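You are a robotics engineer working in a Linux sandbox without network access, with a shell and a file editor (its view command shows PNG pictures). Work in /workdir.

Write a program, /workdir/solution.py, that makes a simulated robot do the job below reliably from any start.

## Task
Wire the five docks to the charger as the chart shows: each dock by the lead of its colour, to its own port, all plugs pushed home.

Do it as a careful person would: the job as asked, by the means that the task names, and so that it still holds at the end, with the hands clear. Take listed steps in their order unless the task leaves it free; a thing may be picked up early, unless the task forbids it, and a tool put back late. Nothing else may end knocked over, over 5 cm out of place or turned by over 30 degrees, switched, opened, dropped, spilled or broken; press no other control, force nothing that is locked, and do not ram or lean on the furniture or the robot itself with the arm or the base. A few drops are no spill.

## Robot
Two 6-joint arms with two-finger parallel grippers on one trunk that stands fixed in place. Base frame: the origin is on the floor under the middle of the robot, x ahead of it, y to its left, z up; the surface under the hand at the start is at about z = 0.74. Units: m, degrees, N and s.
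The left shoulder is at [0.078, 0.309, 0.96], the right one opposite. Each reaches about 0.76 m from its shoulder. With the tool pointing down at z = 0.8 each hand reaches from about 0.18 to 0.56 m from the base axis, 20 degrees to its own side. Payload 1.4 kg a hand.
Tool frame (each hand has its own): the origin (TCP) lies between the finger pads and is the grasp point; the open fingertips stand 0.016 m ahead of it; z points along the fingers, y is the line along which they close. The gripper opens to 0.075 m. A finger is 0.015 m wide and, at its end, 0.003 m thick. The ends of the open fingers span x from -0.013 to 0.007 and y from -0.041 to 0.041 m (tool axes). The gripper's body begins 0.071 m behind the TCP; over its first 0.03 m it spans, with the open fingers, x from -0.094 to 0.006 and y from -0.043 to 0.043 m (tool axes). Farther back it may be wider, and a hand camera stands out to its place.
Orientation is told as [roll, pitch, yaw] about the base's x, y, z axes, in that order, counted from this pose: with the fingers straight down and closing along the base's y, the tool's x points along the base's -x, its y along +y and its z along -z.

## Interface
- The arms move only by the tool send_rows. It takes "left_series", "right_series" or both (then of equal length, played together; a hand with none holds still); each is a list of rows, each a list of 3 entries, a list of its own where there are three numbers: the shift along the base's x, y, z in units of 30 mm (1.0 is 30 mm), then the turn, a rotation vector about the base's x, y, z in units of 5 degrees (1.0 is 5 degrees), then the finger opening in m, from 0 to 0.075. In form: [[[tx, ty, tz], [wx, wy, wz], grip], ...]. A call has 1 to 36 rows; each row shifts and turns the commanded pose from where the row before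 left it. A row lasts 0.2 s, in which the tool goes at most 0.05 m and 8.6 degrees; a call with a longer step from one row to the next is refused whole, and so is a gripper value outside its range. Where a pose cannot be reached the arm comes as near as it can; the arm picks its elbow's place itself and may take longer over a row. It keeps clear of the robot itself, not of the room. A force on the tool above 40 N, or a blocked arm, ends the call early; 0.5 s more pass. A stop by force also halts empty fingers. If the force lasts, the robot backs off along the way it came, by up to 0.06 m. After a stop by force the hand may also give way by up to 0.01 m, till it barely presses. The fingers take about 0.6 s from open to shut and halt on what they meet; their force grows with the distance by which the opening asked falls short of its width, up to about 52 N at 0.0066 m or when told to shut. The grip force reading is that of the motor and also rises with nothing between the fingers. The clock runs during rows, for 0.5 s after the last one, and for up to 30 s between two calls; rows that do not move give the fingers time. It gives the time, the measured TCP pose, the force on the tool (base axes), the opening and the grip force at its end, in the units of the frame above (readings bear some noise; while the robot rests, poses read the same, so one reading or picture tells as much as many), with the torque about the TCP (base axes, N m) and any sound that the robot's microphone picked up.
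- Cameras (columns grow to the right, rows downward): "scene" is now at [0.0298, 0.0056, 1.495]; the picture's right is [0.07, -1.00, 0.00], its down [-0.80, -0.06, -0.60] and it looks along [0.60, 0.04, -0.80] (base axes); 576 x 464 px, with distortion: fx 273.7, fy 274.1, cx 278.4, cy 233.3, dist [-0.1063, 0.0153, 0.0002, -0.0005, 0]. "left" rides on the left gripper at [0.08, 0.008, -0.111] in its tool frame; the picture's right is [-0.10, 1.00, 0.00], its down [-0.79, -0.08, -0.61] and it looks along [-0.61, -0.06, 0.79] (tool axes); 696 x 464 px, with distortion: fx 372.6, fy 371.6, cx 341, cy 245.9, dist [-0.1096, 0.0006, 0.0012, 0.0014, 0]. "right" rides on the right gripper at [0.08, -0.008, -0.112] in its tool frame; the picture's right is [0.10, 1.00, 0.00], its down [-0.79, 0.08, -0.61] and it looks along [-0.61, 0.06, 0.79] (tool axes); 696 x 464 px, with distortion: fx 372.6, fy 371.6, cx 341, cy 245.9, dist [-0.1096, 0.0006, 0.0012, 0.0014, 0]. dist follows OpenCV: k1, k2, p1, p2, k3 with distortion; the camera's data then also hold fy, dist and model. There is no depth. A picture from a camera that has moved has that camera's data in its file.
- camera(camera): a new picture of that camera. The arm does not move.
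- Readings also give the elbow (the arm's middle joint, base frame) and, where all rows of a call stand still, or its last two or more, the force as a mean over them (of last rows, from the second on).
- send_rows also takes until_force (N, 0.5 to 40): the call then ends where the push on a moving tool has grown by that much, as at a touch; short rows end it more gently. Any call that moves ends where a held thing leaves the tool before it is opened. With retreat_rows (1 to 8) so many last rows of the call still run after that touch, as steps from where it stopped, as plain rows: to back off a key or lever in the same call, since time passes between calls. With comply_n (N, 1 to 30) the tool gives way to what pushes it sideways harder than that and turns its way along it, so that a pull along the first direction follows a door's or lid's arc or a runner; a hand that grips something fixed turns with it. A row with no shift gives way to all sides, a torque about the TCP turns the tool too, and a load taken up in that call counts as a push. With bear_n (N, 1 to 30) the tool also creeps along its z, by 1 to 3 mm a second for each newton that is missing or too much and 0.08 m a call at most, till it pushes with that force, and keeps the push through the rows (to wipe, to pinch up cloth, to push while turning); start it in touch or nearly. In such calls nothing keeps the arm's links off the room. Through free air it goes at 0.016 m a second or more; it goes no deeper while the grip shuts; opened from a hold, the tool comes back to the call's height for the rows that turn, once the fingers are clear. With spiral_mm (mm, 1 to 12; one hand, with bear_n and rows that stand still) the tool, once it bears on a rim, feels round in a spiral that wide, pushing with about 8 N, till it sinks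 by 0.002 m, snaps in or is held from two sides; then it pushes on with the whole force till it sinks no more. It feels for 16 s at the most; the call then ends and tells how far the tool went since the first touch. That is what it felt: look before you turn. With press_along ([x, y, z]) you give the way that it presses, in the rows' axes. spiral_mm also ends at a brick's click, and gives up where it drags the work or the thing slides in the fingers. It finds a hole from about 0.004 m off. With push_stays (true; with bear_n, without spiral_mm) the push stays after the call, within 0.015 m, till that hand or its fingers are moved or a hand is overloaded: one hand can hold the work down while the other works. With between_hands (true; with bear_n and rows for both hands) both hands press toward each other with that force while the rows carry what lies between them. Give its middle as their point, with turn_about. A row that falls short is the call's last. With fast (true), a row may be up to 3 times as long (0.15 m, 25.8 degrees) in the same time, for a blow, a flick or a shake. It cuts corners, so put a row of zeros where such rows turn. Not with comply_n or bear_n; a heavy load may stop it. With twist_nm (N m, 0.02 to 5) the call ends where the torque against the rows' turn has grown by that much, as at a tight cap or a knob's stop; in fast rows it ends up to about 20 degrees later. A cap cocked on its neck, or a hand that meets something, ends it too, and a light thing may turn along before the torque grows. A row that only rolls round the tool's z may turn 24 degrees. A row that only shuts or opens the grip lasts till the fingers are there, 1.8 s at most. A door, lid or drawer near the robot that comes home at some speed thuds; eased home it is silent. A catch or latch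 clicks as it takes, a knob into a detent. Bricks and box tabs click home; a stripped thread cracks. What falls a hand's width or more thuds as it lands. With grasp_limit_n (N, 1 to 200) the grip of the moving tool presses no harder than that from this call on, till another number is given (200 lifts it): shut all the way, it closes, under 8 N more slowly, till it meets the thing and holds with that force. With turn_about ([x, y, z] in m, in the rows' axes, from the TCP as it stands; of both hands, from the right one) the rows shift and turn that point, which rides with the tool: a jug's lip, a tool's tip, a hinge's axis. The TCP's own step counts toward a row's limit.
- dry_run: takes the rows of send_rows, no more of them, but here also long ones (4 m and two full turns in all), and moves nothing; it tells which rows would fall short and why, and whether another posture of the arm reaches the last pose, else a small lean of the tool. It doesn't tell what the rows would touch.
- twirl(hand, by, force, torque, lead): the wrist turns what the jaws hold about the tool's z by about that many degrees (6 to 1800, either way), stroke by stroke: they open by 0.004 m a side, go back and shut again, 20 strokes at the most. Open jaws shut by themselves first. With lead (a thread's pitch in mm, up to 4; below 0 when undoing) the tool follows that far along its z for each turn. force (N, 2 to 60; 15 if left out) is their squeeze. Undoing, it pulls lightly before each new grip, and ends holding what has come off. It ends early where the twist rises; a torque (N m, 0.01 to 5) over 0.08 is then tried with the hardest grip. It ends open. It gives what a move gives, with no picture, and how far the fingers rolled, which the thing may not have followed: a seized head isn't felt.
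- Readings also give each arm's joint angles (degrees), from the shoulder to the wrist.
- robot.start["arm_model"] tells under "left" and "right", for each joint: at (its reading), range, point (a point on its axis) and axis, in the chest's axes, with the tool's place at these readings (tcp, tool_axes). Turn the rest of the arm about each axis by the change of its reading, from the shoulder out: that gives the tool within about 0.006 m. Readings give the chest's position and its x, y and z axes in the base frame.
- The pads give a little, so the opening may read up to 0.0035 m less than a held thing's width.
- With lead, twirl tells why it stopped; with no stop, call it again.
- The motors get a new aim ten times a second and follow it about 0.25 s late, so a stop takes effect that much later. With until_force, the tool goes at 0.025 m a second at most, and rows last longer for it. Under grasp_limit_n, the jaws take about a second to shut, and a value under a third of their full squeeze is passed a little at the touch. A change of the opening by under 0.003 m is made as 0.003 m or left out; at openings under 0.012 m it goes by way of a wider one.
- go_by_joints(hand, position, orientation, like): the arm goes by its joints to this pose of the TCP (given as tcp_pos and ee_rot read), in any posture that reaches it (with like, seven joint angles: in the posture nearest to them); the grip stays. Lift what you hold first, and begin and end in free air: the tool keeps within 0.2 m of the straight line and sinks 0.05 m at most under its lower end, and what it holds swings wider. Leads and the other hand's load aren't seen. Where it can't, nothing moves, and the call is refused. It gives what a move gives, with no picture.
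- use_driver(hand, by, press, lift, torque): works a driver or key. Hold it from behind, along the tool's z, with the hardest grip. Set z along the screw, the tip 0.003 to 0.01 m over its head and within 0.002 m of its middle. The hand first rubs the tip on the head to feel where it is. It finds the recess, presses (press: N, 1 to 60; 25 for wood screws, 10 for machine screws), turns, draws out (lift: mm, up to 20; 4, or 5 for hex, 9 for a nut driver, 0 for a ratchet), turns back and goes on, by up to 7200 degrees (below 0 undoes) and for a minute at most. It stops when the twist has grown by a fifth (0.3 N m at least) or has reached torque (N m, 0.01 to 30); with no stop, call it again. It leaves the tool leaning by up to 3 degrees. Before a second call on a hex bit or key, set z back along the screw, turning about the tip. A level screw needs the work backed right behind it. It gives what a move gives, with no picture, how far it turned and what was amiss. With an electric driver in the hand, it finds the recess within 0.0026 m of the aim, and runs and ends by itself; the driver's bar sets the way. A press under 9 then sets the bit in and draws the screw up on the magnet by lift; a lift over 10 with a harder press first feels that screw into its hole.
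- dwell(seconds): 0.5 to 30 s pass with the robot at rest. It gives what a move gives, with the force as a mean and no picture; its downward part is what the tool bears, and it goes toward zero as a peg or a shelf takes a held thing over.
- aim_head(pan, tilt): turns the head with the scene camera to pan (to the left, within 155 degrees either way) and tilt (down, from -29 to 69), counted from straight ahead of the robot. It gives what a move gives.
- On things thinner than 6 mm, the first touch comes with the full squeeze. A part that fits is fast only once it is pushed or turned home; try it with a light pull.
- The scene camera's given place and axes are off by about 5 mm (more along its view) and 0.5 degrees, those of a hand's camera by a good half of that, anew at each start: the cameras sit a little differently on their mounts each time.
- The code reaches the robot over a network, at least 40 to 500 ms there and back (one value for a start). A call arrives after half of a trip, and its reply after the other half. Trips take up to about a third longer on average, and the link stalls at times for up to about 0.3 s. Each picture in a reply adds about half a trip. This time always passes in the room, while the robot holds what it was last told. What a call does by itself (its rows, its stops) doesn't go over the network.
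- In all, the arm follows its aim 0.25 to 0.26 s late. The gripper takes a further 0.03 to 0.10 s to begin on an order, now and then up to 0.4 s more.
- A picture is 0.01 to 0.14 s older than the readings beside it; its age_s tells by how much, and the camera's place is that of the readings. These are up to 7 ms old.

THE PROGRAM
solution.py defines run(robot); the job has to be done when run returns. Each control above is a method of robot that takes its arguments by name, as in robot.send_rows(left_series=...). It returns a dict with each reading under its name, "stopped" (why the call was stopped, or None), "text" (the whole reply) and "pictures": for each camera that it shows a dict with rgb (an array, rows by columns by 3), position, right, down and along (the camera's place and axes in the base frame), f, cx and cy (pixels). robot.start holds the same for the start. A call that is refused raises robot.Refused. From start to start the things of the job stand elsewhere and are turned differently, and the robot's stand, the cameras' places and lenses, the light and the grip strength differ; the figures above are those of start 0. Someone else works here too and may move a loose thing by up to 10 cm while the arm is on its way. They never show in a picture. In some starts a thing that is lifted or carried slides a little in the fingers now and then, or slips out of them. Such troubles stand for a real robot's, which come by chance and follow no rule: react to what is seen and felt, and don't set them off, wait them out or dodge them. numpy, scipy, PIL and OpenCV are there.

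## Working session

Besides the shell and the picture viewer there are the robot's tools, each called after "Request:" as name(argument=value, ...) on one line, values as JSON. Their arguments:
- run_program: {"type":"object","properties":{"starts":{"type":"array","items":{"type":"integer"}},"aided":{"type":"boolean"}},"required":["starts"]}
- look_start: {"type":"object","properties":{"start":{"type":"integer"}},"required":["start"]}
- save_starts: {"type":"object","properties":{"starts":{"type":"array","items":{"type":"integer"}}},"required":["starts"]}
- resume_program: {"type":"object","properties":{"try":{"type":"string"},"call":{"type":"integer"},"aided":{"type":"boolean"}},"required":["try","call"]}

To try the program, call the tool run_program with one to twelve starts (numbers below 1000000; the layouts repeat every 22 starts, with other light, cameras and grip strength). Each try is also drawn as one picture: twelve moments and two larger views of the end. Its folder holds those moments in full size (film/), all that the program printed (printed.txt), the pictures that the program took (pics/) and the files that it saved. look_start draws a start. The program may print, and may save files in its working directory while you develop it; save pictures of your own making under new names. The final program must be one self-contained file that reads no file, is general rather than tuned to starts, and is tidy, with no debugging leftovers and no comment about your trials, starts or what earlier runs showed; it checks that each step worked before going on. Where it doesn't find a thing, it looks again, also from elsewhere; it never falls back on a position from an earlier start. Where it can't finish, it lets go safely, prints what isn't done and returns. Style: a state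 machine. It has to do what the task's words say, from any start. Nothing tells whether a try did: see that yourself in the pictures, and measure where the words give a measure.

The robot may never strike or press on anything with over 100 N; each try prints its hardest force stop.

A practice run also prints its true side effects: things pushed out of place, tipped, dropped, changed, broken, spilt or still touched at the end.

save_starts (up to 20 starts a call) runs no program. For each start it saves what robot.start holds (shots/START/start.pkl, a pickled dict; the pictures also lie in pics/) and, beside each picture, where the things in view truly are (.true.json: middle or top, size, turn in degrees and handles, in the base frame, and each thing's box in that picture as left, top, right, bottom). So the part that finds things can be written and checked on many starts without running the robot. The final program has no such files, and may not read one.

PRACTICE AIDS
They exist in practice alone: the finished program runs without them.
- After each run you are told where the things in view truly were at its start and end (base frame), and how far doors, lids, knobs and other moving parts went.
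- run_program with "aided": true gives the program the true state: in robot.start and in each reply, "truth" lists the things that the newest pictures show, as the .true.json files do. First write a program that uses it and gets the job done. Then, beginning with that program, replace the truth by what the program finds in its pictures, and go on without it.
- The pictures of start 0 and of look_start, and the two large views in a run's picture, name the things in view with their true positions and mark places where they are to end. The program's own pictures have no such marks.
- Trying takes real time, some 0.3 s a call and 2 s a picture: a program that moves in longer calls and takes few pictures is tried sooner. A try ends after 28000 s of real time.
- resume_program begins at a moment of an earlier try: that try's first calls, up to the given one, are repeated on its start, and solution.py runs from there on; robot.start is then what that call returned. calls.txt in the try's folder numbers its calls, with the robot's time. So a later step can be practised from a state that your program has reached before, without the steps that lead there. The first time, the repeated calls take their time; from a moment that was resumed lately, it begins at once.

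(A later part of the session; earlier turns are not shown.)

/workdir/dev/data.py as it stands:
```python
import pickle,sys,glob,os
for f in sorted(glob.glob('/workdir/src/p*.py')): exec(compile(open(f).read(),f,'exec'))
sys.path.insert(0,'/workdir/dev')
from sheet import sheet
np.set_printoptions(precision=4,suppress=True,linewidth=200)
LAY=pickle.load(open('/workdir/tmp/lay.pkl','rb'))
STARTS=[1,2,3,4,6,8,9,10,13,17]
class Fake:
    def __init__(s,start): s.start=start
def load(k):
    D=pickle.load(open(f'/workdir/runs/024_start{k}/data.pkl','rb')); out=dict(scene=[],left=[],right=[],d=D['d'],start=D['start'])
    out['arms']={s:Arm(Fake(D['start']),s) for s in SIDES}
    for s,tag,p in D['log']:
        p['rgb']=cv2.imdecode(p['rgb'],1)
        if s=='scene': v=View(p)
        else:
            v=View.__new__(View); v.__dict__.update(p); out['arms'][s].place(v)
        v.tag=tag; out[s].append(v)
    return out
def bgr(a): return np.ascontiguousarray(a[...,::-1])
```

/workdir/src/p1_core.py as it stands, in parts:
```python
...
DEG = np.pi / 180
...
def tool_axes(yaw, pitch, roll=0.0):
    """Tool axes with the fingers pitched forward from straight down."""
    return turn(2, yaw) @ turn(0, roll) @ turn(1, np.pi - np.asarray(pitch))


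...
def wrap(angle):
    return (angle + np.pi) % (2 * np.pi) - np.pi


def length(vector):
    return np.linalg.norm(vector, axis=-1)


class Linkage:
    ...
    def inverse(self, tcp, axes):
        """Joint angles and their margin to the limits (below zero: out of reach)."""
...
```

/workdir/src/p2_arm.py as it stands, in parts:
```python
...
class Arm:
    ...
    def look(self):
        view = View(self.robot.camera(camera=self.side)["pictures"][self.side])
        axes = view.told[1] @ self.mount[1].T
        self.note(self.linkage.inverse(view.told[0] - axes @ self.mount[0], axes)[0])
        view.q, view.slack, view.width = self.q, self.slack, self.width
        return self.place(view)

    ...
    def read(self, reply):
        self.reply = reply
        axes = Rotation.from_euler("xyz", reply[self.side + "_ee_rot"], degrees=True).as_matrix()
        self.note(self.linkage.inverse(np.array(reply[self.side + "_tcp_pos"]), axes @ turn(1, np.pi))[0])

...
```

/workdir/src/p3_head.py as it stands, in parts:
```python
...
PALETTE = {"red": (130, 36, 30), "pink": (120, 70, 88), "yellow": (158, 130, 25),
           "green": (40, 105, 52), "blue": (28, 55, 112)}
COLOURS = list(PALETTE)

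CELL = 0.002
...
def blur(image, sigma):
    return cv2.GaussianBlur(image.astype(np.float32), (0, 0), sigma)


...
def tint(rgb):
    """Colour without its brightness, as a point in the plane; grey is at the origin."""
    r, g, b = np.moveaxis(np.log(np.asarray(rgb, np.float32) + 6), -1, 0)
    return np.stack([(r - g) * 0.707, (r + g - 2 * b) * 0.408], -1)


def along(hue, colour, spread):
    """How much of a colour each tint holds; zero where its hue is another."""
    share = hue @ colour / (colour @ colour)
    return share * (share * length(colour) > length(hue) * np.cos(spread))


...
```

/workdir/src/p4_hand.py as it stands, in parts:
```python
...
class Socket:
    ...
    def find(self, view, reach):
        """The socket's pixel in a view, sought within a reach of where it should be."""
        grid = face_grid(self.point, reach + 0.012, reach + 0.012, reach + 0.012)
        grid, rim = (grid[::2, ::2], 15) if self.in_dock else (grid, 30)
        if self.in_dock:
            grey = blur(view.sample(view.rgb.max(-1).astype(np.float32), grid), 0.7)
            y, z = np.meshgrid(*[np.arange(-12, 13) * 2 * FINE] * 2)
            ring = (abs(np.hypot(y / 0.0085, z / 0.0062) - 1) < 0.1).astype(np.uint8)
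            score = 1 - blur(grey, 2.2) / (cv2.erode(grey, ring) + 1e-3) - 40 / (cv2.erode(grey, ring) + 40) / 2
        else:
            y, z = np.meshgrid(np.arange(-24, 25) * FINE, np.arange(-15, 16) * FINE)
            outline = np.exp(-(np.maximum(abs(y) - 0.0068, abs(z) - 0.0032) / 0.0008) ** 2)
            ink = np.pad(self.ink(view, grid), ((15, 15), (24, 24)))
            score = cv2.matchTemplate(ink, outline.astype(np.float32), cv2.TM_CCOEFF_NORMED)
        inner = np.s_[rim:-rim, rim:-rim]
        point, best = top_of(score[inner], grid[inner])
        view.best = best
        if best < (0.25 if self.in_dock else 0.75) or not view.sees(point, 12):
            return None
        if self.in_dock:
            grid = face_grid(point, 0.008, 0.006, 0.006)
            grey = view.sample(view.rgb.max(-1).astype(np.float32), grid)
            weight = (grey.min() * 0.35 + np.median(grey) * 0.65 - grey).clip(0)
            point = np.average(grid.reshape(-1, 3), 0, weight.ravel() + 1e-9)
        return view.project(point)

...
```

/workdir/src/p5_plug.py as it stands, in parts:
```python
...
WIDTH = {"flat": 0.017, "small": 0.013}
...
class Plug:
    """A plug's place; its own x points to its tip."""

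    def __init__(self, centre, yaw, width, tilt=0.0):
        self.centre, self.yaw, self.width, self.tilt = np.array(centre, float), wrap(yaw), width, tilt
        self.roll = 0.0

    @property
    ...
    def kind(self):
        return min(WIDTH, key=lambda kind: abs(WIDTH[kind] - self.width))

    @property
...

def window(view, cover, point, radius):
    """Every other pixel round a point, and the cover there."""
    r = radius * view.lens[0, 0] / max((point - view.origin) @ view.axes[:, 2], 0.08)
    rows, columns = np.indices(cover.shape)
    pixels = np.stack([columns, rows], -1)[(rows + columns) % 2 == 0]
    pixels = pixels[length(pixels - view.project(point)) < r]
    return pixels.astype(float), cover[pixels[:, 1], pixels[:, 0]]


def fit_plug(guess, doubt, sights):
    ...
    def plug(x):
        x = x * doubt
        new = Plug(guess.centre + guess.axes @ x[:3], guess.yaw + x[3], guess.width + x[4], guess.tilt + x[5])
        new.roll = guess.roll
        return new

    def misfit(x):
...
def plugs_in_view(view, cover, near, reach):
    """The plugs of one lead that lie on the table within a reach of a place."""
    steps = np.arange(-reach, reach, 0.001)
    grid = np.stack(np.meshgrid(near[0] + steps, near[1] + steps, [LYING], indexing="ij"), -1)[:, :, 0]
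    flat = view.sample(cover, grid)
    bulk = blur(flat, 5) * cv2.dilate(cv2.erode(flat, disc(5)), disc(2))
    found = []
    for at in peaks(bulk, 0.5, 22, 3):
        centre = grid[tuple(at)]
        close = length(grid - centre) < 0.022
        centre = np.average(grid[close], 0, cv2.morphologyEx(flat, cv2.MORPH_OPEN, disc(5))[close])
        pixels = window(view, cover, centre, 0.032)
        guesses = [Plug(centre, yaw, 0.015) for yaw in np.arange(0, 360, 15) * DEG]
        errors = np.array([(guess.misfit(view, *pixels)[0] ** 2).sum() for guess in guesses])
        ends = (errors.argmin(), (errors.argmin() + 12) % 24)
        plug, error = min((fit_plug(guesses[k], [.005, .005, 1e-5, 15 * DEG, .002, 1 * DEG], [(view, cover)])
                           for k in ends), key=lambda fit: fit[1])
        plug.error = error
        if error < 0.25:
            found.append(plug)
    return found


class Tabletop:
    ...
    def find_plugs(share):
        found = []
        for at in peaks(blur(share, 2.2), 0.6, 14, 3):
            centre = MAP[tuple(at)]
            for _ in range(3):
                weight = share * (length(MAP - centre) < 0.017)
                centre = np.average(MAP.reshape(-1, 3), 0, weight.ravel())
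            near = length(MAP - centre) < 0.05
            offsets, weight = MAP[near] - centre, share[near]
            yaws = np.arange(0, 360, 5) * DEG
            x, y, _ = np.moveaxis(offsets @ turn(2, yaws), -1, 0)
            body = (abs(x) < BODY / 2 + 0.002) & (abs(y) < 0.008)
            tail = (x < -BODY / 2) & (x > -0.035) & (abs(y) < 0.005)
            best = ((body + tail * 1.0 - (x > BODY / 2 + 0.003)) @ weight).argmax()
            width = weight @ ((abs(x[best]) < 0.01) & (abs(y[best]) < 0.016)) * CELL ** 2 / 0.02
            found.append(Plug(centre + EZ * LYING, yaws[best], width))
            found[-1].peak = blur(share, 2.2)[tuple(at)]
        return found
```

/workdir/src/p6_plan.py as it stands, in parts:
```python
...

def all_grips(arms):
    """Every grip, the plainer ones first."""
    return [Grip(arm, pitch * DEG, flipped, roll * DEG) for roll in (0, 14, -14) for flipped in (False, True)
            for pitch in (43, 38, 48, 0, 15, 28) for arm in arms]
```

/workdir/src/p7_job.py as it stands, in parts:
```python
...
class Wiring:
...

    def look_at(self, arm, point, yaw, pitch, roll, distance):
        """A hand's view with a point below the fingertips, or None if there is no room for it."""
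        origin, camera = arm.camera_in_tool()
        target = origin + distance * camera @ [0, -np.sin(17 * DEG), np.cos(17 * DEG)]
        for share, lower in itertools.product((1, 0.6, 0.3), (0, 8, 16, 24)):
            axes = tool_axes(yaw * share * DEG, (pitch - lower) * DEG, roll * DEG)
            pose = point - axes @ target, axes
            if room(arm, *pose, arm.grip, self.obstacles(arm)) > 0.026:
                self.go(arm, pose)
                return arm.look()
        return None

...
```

```bash
cd /workdir && cat dev/y5.py; echo ------; cat dev/y3.py; echo -----; cat tmp/t9.py; cat dev/sheet.py; cat shots/0/pics/*scene*.true.json | head -c 2500
```

```text
def where(robot,name):
    robot.truth.pop(name,None); robot.camera(camera='scene')
    return tr(robot,name)
def pick(robot,A,name,pitch,width,ahead=0.008,rev=False,z=0.7545):
    t=where(robot,name); yaw=wrap((t['yaw']+90)*DEG)/DEG; c=np.array(t['centre']); c[2]=0.7455; f=turn(2,yaw*DEG)[:,0]
    R=T(yaw,pitch); p=c-f*ahead; p[2]=z; A.grip=width+0.016
    A.move((p+EZ*0.07,R)); A.move((p,R),step=0.012); A.set_grip(0,4); A.move((p+EZ*0.04,R),step=0.015)
def st(robot,A,name,tag):
    A.look(); t=robot.truth[name]; say(tag,'#%d'%robot.n,t['centre'],t['yaw'],t['tilt'],'F',A.reply[A.side+'_contact_force'],'w',A.width); return t
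def peck(robot,A,name,face,R,tol=0.0011):
    A.move((face+[-0.06,0,0.009],R)); A.look(); t=robot.truth[name]
    tip=lambda t: np.array(t['centre'])+0.023*np.array([1,np.sin((t['yaw']+90)*DEG),np.sin((t['tilt']-90)*DEG)])
    off=tip(t)-A.pose[0]; q=face-EX*0.001-off
    for k in range(5):
        A.move((q-EX*0.022,R),step=0.012)
        n=6; tcp=np.linspace(q-EX*0.018,q+EX*0.003,n); A.follow(tcp,np.array([R]*n),force=(np.array([0,0,0,0,1.5,3])[:,None]*EX,q+off),hold=3); t=st(robot,A,name,'PECK')
        miss=tip(t)-face; miss[0]=0
        if abs(miss).max()<tol: break
        q=q-miss
    return q,q+off
def ramp(A,q,R,pt,f0,f1,n,hold,ahead=0.004):
    return A.follow(np.array([q+EX*ahead]*n),np.array([R]*n),force=(np.linspace(f0,f1,n+1)[1:,None]*EX,pt),hold=hold)
def relax(A):
    p,R=A.pose; A.follow(p[None],R[None],hold=3)

def push(robot,A,name,q,R,pt,wig=0):
    A.heard.clear()
    for f in range(7,28,4):
        n=6; ph=np.arange(1,n+1)/n*2*np.pi
        W=spin(wig*DEG*np.stack([0*ph,np.sin(ph),0*ph],1))
        s=A.follow(pt+apply(W,q-pt)+EX*0.004,W@R,force=(np.linspace(f-4,f,n+1)[1:,None]*EX,pt),hold=0); st(robot,A,name,' f%d'%f)
        if s or A.heard: break
    relax(A)
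def pull(robot,A,name,pt):
    p,R=A.pose
    for f in range(3,28,3):
        s=A.follow(np.array([p-EX*0.002]*2),np.array([R]*2),force=(-np.array([f-1.5,f])[:,None]*EX,pt),hold=0); t=st(robot,A,name,' pull%d'%f) if 0 else None
        if s or A.pose[0][0]<p[0]-0.012: break
    say('pulled at',f,A.pose[0]-p); relax(A); st(robot,A,name,'after pull')
def run(robot):
    robot=Rec(robot); L,A=Arm(robot,'left'),Arm(robot,'right')
    for a in(L,A): a.model=np.array(CAL0[a.side])
    L.move((np.array([0.25,0.5,1.0]),T(0,0)))
    name='green flat plug'
    A.move((np.array([0.40,-0.1,0.9]),T(45,35)))
    pick(robot,A,name,42,0.017)
    R=T(0,42); A.move((np.array([0.47,-0.04,0.80]),R))
    face=np.array([0.565,-0.041,0.774])
    for tilt,wig,yaw,roll in ((0,0,0,0),(-3,0,0,0),(3,0,0,0),(-6,0,0,0),(-6,4,0,0),(6,0,0,0),(0,0,3,0),(0,0,0,4)):
        A.look(); now=robot.truth[name]['tilt']-90; pitch=np.arctan2(A.pose[1][0,2],-A.pose[1][2,2])/DEG
        R=T(yaw,pitch+tilt-now,roll); say('TILT',tilt,wig,yaw,roll,'pitch',pitch+tilt-now)
        q,pt=peck(robot,A,name,face,R); push(robot,A,name,q,R,pt,wig); pull(robot,A,name,pt)
        A.move((face+[-0.07,0,0.009],R))
------
def cmd(A): return A.command-A.q
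def where(robot,name):
    robot.truth.pop(name,None); robot.camera(camera='scene')
    if name not in robot.truth: robot.camera(camera='left')
    if name not in robot.truth: robot.camera(camera='right')
    return tr(robot,name)
def pick(robot,A,name,pitch,width,ahead=0.008,rev=False,z=0.7545):
    t=where(robot,name); yaw=wrap((t['yaw']+90)*DEG)/DEG; c=np.array(t['centre']); c[2]=0.7455; f=turn(2,yaw*DEG)[:,0]
    ty=wrap((yaw+180*rev)*DEG)/DEG
    R=T(ty,pitch); p=c-f*ahead; p[2]=z; A.grip=width+0.016
    go(A,p+EZ*0.07,R); A.look(); go(A,p,R,step=0.012); A.look(); A.set_grip(0,4); A.look(); tr(robot,name)
    go(A,p+EZ*0.04,R,step=0.015); A.look(); tr(robot,name)
    return ty
def place(robot,A,name,p,R):
    p=np.array(p); go(A,p+EZ*0.04,R,step=0.02); robot.camera(camera='scene'); go(A,p,R,step=0.012); tr(robot,name); A.set_grip(A.width+0.016,3); A.look(); tr(robot,name); go(A,p+[0,-0.02*(A.side=='right'),0.05],R); A.look(); tr(robot,name)
def insert(robot,A,name,face,R):
    go(A,face+[-0.06,0,0.012],R); A.look(); t=tr(robot,name)
    off=np.array(t['centre'])-A.pose[0]; say('off',off)
    q=face-EX*0.024-off
    for k in range(6):
        go(A,q-EX*0.022,R,step=0.012,tag='back'); A.look()
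        n=6; tcp=np.linspace(q-EX*0.018,q+EX*0.003,n); A.follow(tcp,np.array([R]*n),force=(np.array([0,0,0,0,1.5,3])[:,None]*EX,q+off+EX*0.02),hold=3); rep(A,q,R,'PECK'); A.look(); t=tr(robot,name)
        miss=np.array(t['centre'])+0.023*np.array([1,np.sin((t['yaw']+90)*DEG),np.sin((t['tilt']-90)*DEG)])-face; miss[0]=0
        if abs(miss).max()<0.0013: break
        q=q-miss
    A.heard.clear()
    for f in (6,9,12,15,18,21,24,27):
        st=A.follow((q+EX*0.006)[None],R[None],force=(f*EX[None],q+off+EX*0.02),hold=1); rep(A,q,R,'PUSH %d'%f); say('     lag',(cmd(A)/DEG).round(1)); A.look(); tr(robot,name)
        if A.heard or st: break
    p,Rn=A.pose
    A.follow(p[None],Rn[None],hold=3); rep(A,q,R,'relax')
    A.set_grip(A.width+0.012,3); A.look(); tr(robot,name)
    go(A,p+[-0.01,0,0.04],R); A.look(); tr(robot,name)
    go(A,p+[-0.08,0,0.10],R); robot.camera(camera='scene')
def run(robot):
    robot=Rec(robot); L,A=Arm(robot,'left'),Arm(robot,'right')
    for a in(L,A): a.model=np.array(CAL0[a.side])
    R=T(0,42)
    go(A,[0.25,-0.5,1.0],T(0,0))
    for col,py,dy in (('blue',0.031,0.38),('green',0.067,0.29)):
        name=col+' flat plug'
        go(L,[0.35,0.25,0.9],T(45,0))
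        pick(robot,L,name,0,0.017,z=0.759)
        place(robot,L,name,[0.425,0.12,0.759],T(-10,0))
        pick(robot,L,name,42,0.017)
        go(L,[0.46,py,0.80],R)
        insert(robot,L,name,np.array([0.565,py,0.774]),R)
        go(L,[0.35,0.3,0.95],T(0,10)); go(L,[0.25,0.5,1.0],T(0,0))
        name=col+' small plug'
        go(A,[0.33,-0.3,0.9],T(-45,0))
        pick(robot,A,name,0,0.013,z=0.759)
        place(robot,A,name,[0.36,0.08,0.759],T(15,0))
        go(A,[0.33,-0.3,0.95],T(0,0)); go(A,[0.25,-0.5,1.0],T(0,0))
        go(L,[0.35,0.2,0.9],T(0,20))
        pick(robot,L,name,42,0.013)
        go(L,[0.39,0.25,0.80],R); robot.camera(camera='scene')
        insert(robot,L,name,np.array([0.4845,dy,0.774]),R)
-----
exec(open('/workdir/dev/data.py').read())
import time
base=np.array([[.485,.38,.74],[.485,.29,.74],[.565,-.25,.74],[.485,-.39,.74],[.485,-.48,.74]])
NAMES=['blue','green','pink','yellow','red']; PORT=[1,0,3,2,4]
for k in range(22):
    st=pickle.load(open(f'/workdir/shots/{k}/start.pkl','rb')); arms=[Arm(Fake(st),s) for s in SIDES]
    d=np.r_[LAY[k]['d'][:2],0]; ch=np.array([.565,-.005,.74])+d; B=fixture_boxes(ch,base+d); G=all_grips(arms)
    def ins(p):
        out=''
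        for a in arms:
            ok=[min(Grip(a,pi*DEG).room(p-EX*(0.0135+b),0,B[:0]+B) for b in (0,0.04))>0 for pi in (38,43,48)]
            out+=a.side[0].upper() if all(ok) else a.side[0] if any(ok) else ''
        return out
    line=[]
    for i,n in enumerate(NAMES):
        for kind in ('flat','small'):
            t=LAY[k]['T'].get(f'{n} {kind} plug')
            sock=(ch+EY*0.036*(2-PORT[i]) if kind=='flat' else base[i]+d)+EZ*0.034
            if not t: line.append('??'); continue
            c=np.r_[t['centre'][:2],LYING]; ok=[g for g in G if g.room(c,(t['yaw']+90)*DEG,B)>0.004]
            direct={g.arm.side[0].upper() for g in ok if g.can_push}
            line.append('%s%s:%s/%s%d%s'%(n[0],kind[0],ins(sock),''.join(sorted(direct)),len(ok),'r' if ok and ok[0].roll else ''))
    print(k,d[:2],' '.join(line))
import sys,cv2,numpy as np
def sheet(ims,cols,out,labels=None):
    h=max(i.shape[0] for i in ims); w=max(i.shape[1] for i in ims)
    rows=-(-len(ims)//cols); S=np.zeros((rows*h,cols*w,3),np.uint8)
    for k,i in enumerate(ims):
        i=i.copy()
        if labels: cv2.putText(i,str(labels[k]),(4,16),0,0.5,(0,255,255),1)
        S[k//cols*h:k//cols*h+i.shape[0],k%cols*w:k%cols*w+i.shape[1]]=i
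    cv2.imwrite(out,S)
if __name__=='__main__':
    fs=sys.argv[2:]
    ims=[cv2.imread(f) for f in fs]
    ims=[i[::-1,::-1] if 'scene' not in f and 'film' not in f else i for i,f in zip(ims,fs)]
    sheet(ims,int(sys.argv[1]),'/workdir/tmp/a.png',[f.split('/')[-1] for f in fs])
{"time_s": 0.0, "things": [{"name": "blue lead", "centre": [0.449, -0.026, 0.743], "corners": [[0.45, 0.197, 0.745], [0.455, -0.249, 0.747], [0.455, -0.249, 0.747], [0.45, 0.197, 0.745]], "top_z": 0.747, "box": [228, 263, 369, 274]}, {"name": "blue flat plug", "centre": [0.45, 0.218, 0.745], "size": [0.017, 0.011, 0.046], "yaw": -1.0, "tilt": 90, "foot_top_z": [0.74, 0.751], "box": [214, 261, 228, 267]}, {"name": "blue small plug", "centre": [0.456, -0.27, 0.746], "size": [0.013, 0.011, 0.046], "yaw": -178.0, "tilt": 87, "foot_top_z": [0.74, 0.753], "box": [369, 269, 383, 274]}, {"name": "green lead", "centre": [0.451, -0.186, 0.744], "corners": [[0.398, -0.403, 0.745], [0.398, -0.403, 0.745], [0.513, 0.028, 0.747], [0.513, 0.028, 0.747]], "top_z": 0.747, "box": [282, 250, 421, 293]}, {"name": "green flat plug", "centre": [0.519, 0.048, 0.746], "size": [0.017, 0.011, 0.046], "yaw": -17.0, "tilt": 87, "foot_top_z": [0.74, 0.753], "box": [269, 246, 283, 253]}, {"name": "green small plug", "centre": [0.393, -0.422, 0.745], "size": [0.013, 0.011, 0.044], "yaw": 166.0, "tilt": 90, "foot_top_z": [0.74, 0.751], "box": [421, 289, 435, 296]}, {"name": "pink lead", "centre": [0.514, -0.037, 0.742], "corners": [[0.516, 0.188, 0.745], [0.511, -0.262, 0.745], [0.511, -0.262, 0.745], [0.516, 0.188, 0.745]], "top_z": 0.745, "box": [234, 246, 370, 258]}, {"name": "pink flat plug", "centre": [0.516, 0.209, 0.745], "size": [0.017, 0.011, 0.046], "yaw": 0.0, "tilt": 90, "foot_top_z": [0.74, 0.751], "box": [221, 243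, 234, 250]}, {"name": "pink small plug", "centre": [0.511, -0.283, 0.745], "size": [0.013, 0.011, 0.046], "yaw": 180.0, "tilt": 90, "foot_top_z": [0.74, 0.751]}, {"name": "yellow lead", "centre": [0.332, -0.012, 0.742], "corners": [[0.343, 0.213, 0.745], [0.321, -0.236, 0.745], [0.321, -0.236, 0.745], [0.343, 0.213, 0.745]], "top_z": 0.745, "box": [216, 294, 370, 314]}, {"name": "yellow flat plug", "centre": [0.344, 0.234, 0.745], "size": [0.017, 0.011, 0.046], "yaw": -3.0, "tilt": 90, "foot_top_z": [0.74, 0.751], "box": [201, 291, 216, 298]}, {"name": "yellow small plug", "centre": [0.32, -0.258, 0.745], "size": [0.013, 0.011, 0.046], "yaw": 177.0, "tilt": 90, "foot_top_z": [0.74, 0.751], "box": [370, 310, 385, 317]}, {"name": "red lead", "centre": [0.389, -0.079, 0.742], "corners": [[0.401, 0.146, 0.745], [0.378, -0.304, 0.745], [0.378, -0.304, 0.745], [0.401, 0.146, 0.745]], "top_z": 0.745, "box": [242, 278, 390, 297]}, {"name": "red flat plug", "centre": [0.40
```

View /workdir/start0/pics/000_scene.png

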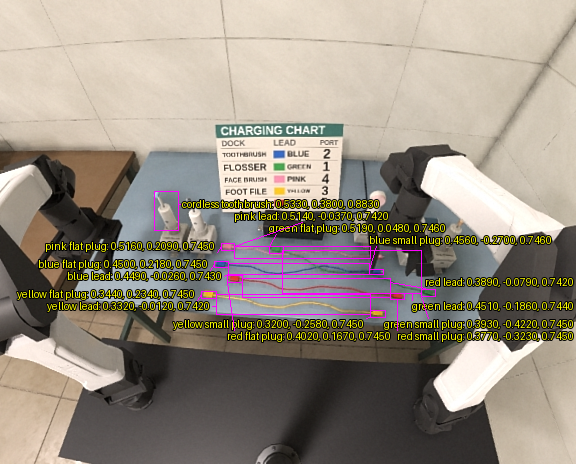

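```bash
cd /workdir && time python3 tmp/t9.py; python3 - <<'E'
exec(open('/workdir/dev/data.py').read())
st=pickle.load(open('/workdir/shots/0/start.pkl','rb')); a=Arm(Fake(st),'left'); print(a.linkage.limits/DEG, a.linkage.links, a.linkage.base, a.linkage.tool)
for y in (0,45,-45,90): print(y,a.linkage.inverse(np.array([.42,.2,.76]),tool_axes(y*DEG,0))[0]/DEG,a.linkage.inverse(np.array([.42,.2,.76]),tool_axes(y*DEG,43*DEG))[0]/DEG)
E
```

```text
0 [0. 0.] bf:LR/R17 bs:L/R23 gf:LR/R19 gs:L/R24 pf:LR/L3 ps:R/R11 yf:LR/R38 ys:R/L35 rf:lR/R33 rs:R/R32
1 [-0.05  0.  ] bf:LR/R26 bs:L/LR31 gf:LR/R36 gs:L/R26 pf:LR/R9 ps:R/R13 yf:LR/R37 ys:R/L36 rf:LR/R35 rs:R/R26
2 [0.   0.15] bf:L/L12 bs:L/L15 gf:L/L25 gs:L/L36 pf:Lr/L23 ps:lR/5r yf:L/L23 ys:R/L35 rf:Lr/L25 rs:R/L31
3 [-0.05  0.1 ] bf:Lr/L17 bs:L/L34 gf:L/R36 gs:L/L37 pf:LR/L17 ps:lR/L7 yf:LR/L28 ys:R/L35 rf:LR/R36 rs:R/LR24
4 [-0.1  0. ] bf:LR/R23 bs:l/LR24 gf:LR/R24 gs:l/R19 pf:LR/7 ps:R/R5 yf:LR/R35 ys:r/R26 rf:LR/R18 rs:r/LR35
5 [0. 0.] bf:LR/2r bs:L/R20 gf:LR/R36 gs:L/R28 pf:LR/L6 ps:R/10 yf:LR/L19 ys:R/L35 rf:lR/R29 rs:R/R28
6 [-0.05  0.05] bf:LR/10r bs:L/R19 gf:Lr/R34 gs:L/L36 pf:LR/0 ps:R/L11 yf:LR/L28 ys:R/L37 rf:LR/L16 rs:R/15
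7 [-0.05  0.1 ] bf:Lr/L20 bs:L/L28 gf:L/R35 gs:L/LR36 pf:LR/L11 ps:lR/4r yf:LR/L16 ys:R/L38 rf:LR/18 rs:R/LR33
8 [-0.05  0.15] bf:L/L19 bs:L/L23 gf:L/R25 gs:L/LR32 pf:LR/L12 ps:LR/L9 yf:Lr/L27 ys:R/L35 rf:LR/L25 rs:R/L32
9 [-0.1   0.05] bf:LR/L21 bs:l/L35 gf:LR/LR21 gs:l/L11 pf:LR/R18 ps:R/LR10 yf:LR/R14 ys:r/L33 rf:LR/R34 rs:r/L29
10 [ 0.   -0.05] bf:LR/20 bs:L/LR35 gf:LR/R35 gs:L/R23 pf:lR/3r ps:R/R14 yf:LR/R35 ys:R/R34 rf:R/R34 rs:R/R14
11 [0. 0.] bf:LR/L22 bs:L/L33 gf:LR/R36 gs:L/R28 pf:LR/L8 ps:R/R15 yf:LR/R34 ys:R/LR37 rf:lR/R14 rs:R/R24
12 [-0.05  0.15] bf:L/L16 bs:L/L30 gf:L/L23 gs:L/L35 pf:LR/L14 ps:LR/L10 yf:Lr/L22 ys:R/L35 rf:LR/R33 rs:R/L24
13 [-0.05  0.  ] bf:LR/LR24 bs:L/L36 gf:LR/R36 gs:L/LR33 pf:LR/6 ps:R/3r yf:LR/R35 ys:R/R25 rf:LR/R36 rs:R/R27
14 [ 0.   -0.05] bf:LR/R22 bs:L/18 gf:LR/R35 gs:L/R23 pf:lR/R10 ps:R/R9 yf:LR/R36 ys:R/R34 rf:R/R33 rs:R/R16
15 [-0.05  0.1 ] bf:Lr/L20 bs:L/L26 gf:L/LR28 gs:L/L35 pf:LR/L8 ps:lR/L9 yf:LR/L28 ys:R/L35 rf:LR/R32 rs:R/LR23
16 [0.   0.15] bf:L/L19 bs:L/L29 gf:L/R33 gs:L/LR33 pf:Lr/L14 ps:lR/4 yf:L/L30 ys:R/L18 rf:Lr/L26 rs:R/L26
17 [-0.05  0.1 ] bf:Lr/2r bs:L/LR15 gf:L/R36 gs:L/L36 pf:LR/L18 ps:lR/L13 yf:LR/L26 ys:R/L35 rf:LR/L24 rs:R/L32
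18 [0.  0.1] bf:L/L20 bs:L/L33 gf:L/R32 gs:L/R22 pf:LR/L9 ps:R/4r yf:Lr/L26 ys:R/L34 rf:LR/LR33 rs:R/L31
19 [0. 0.] bf:LR/LR27 bs:L/R29 gf:LR/R36 gs:L/R29 pf:LR/3 ps:R/R9 yf:LR/L19 ys:R/L34 rf:lR/R28 rs:R/R13
20 [0.  0.1] bf:L/L18 bs:L/L34 gf:L/LR31 gs:L/L35 ?? ps:R/11 yf:Lr/L32 ys:R/L36 rf:LR/L28 rs:R/L38
21 [-0.1  0. ] bf:LR/R29 bs:l/L37 gf:LR/R14 gs:l/LR17 pf:LR/R18 ps:R/R20 yf:LR/LR26 ys:r/L33 rf:LR/R36 rs:r/R23
[[-173.0025  147.9975]
 [ -88.0256  117.9744]
 [ -11.7315  161.2685]
 [ -74.2448  101.7552]
 [   1.9952  177.9952]
 [-118.006   117.994 ]] [0.264  0.2522 0.0739] [0.06 0.3  0.96] [0.044  0.0001 0.1663]
0 [-13.9154  45.7384  79.0762  55.1854  90.     -13.9154] [-19.752   26.964  127.7695 -16.0053  76.6746 -14.7143]
45 [-10.0009  42.386   85.457   52.157   90.     -55.0009] [-27.5009  33.2647 108.4289  22.643   49.4255 -66.6795]
-45 [-18.5409  45.0629  80.3671  54.57    90.      26.4591] [ -8.0157  27.7431 124.2671  -8.6925 114.2229  28.846 ]
90 [ -8.8458  36.954   95.6409  47.405   90.     -98.8458] [ -26.721    51.2007   74.0619   77.4858   52.4708 -124.5405]
real	0m32.599s
user	0m32.646s
sys	0m0.091s
```

```bash
cd /workdir && python3 - <<'E'
import re
def sub(f,a,b,n=1):
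    s=open(f).read(); assert a in s,(f,a); open(f,'w').write(s.replace(a,b,n))
sub('src/p2_arm.py','view.q, view.slack, view.width = self.q, self.slack, self.width','view.arm, view.q, view.slack, view.width = self, self.q, self.slack, self.width')
sub('src/p3_head.py','COLOURS = list(PALETTE)\n','')
sub('src/p3_head.py','def along(hue','''def colour_name(hue):
    return max(PALETTE, key=lambda name: hue @ tint(PALETTE[name]) - length(tint(PALETTE[name])) ** 2 / 2)


def along(hue''')
sub('src/p4_hand.py','        view.best = best\n','')
sub('src/p5_plug.py','        plug.error = error\n','')
sub('src/p5_plug.py','            found[-1].peak = blur(share, 2.2)[tuple(at)]\n','')
sub('src/p5_plug.py','''    def __init__(self, centre, yaw, width, tilt=0.0):
        self.centre, self.yaw, self.width, self.tilt = np.array(centre, float), wrap(yaw), width, tilt
        self.roll = 0.0
''','''    def __init__(self, centre, yaw, width, tilt=0.0, roll=0.0):
        self.centre, self.width = np.array(centre, float), width
        self.yaw, self.tilt, self.roll = wrap(yaw), tilt, roll
''')
sub('src/p5_plug.py','''        return min(WIDTH, key=lambda kind: abs(WIDTH[kind] - self.width))
''','''        return "flat" if self.width > 0.014 else "small"
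''')
sub('src/p5_plug.py','''        new = Plug(guess.centre + guess.axes @ x[:3], guess.yaw + x[3], guess.width + x[4], guess.tilt + x[5])
        new.roll = guess.roll
        return new
''','''        return Plug(guess.centre + guess.axes @ x[:3], guess.yaw + x[3], guess.width + x[4],
                    guess.tilt + x[5], guess.roll)
''')
sub('src/p5_plug.py','''def window(view''','''class Hold:
    """How a plug sits in a hand."""

    def __init__(self, plug, tool):
        tcp, axes = tool
        self.centre, self.axes, self.width = (plug.centre - tcp) @ axes, axes.T @ plug.axes, plug.width

    def plug(self, tool):
        tcp, axes = tool
        yaw, roll, dip = Rotation.from_matrix(axes @ self.axes).as_euler("ZXY")
        return Plug(tcp + axes @ self.centre, yaw, self.width, -dip, roll)

    @property
    def level_pitch(self):
        """The tool's pitch at which the plug is level and points ahead."""
        return np.arctan2(self.axes[2, 0], -self.axes[0, 0])


def window(view''')
s=open('src/p6_plan.py').read().replace('\n\n\n\ndef all_grips','\n\n\ndef all_grips'); open('src/p6_plan.py','w').write(s)
E
cat > /tmp/p7_tail.py <<'E'
E
python3 - <<'E'
s=open('/workdir/src/p7_job.py').read()
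print(s.index('    def look_at'), len(s))
E
```

```text
2872 7568
```

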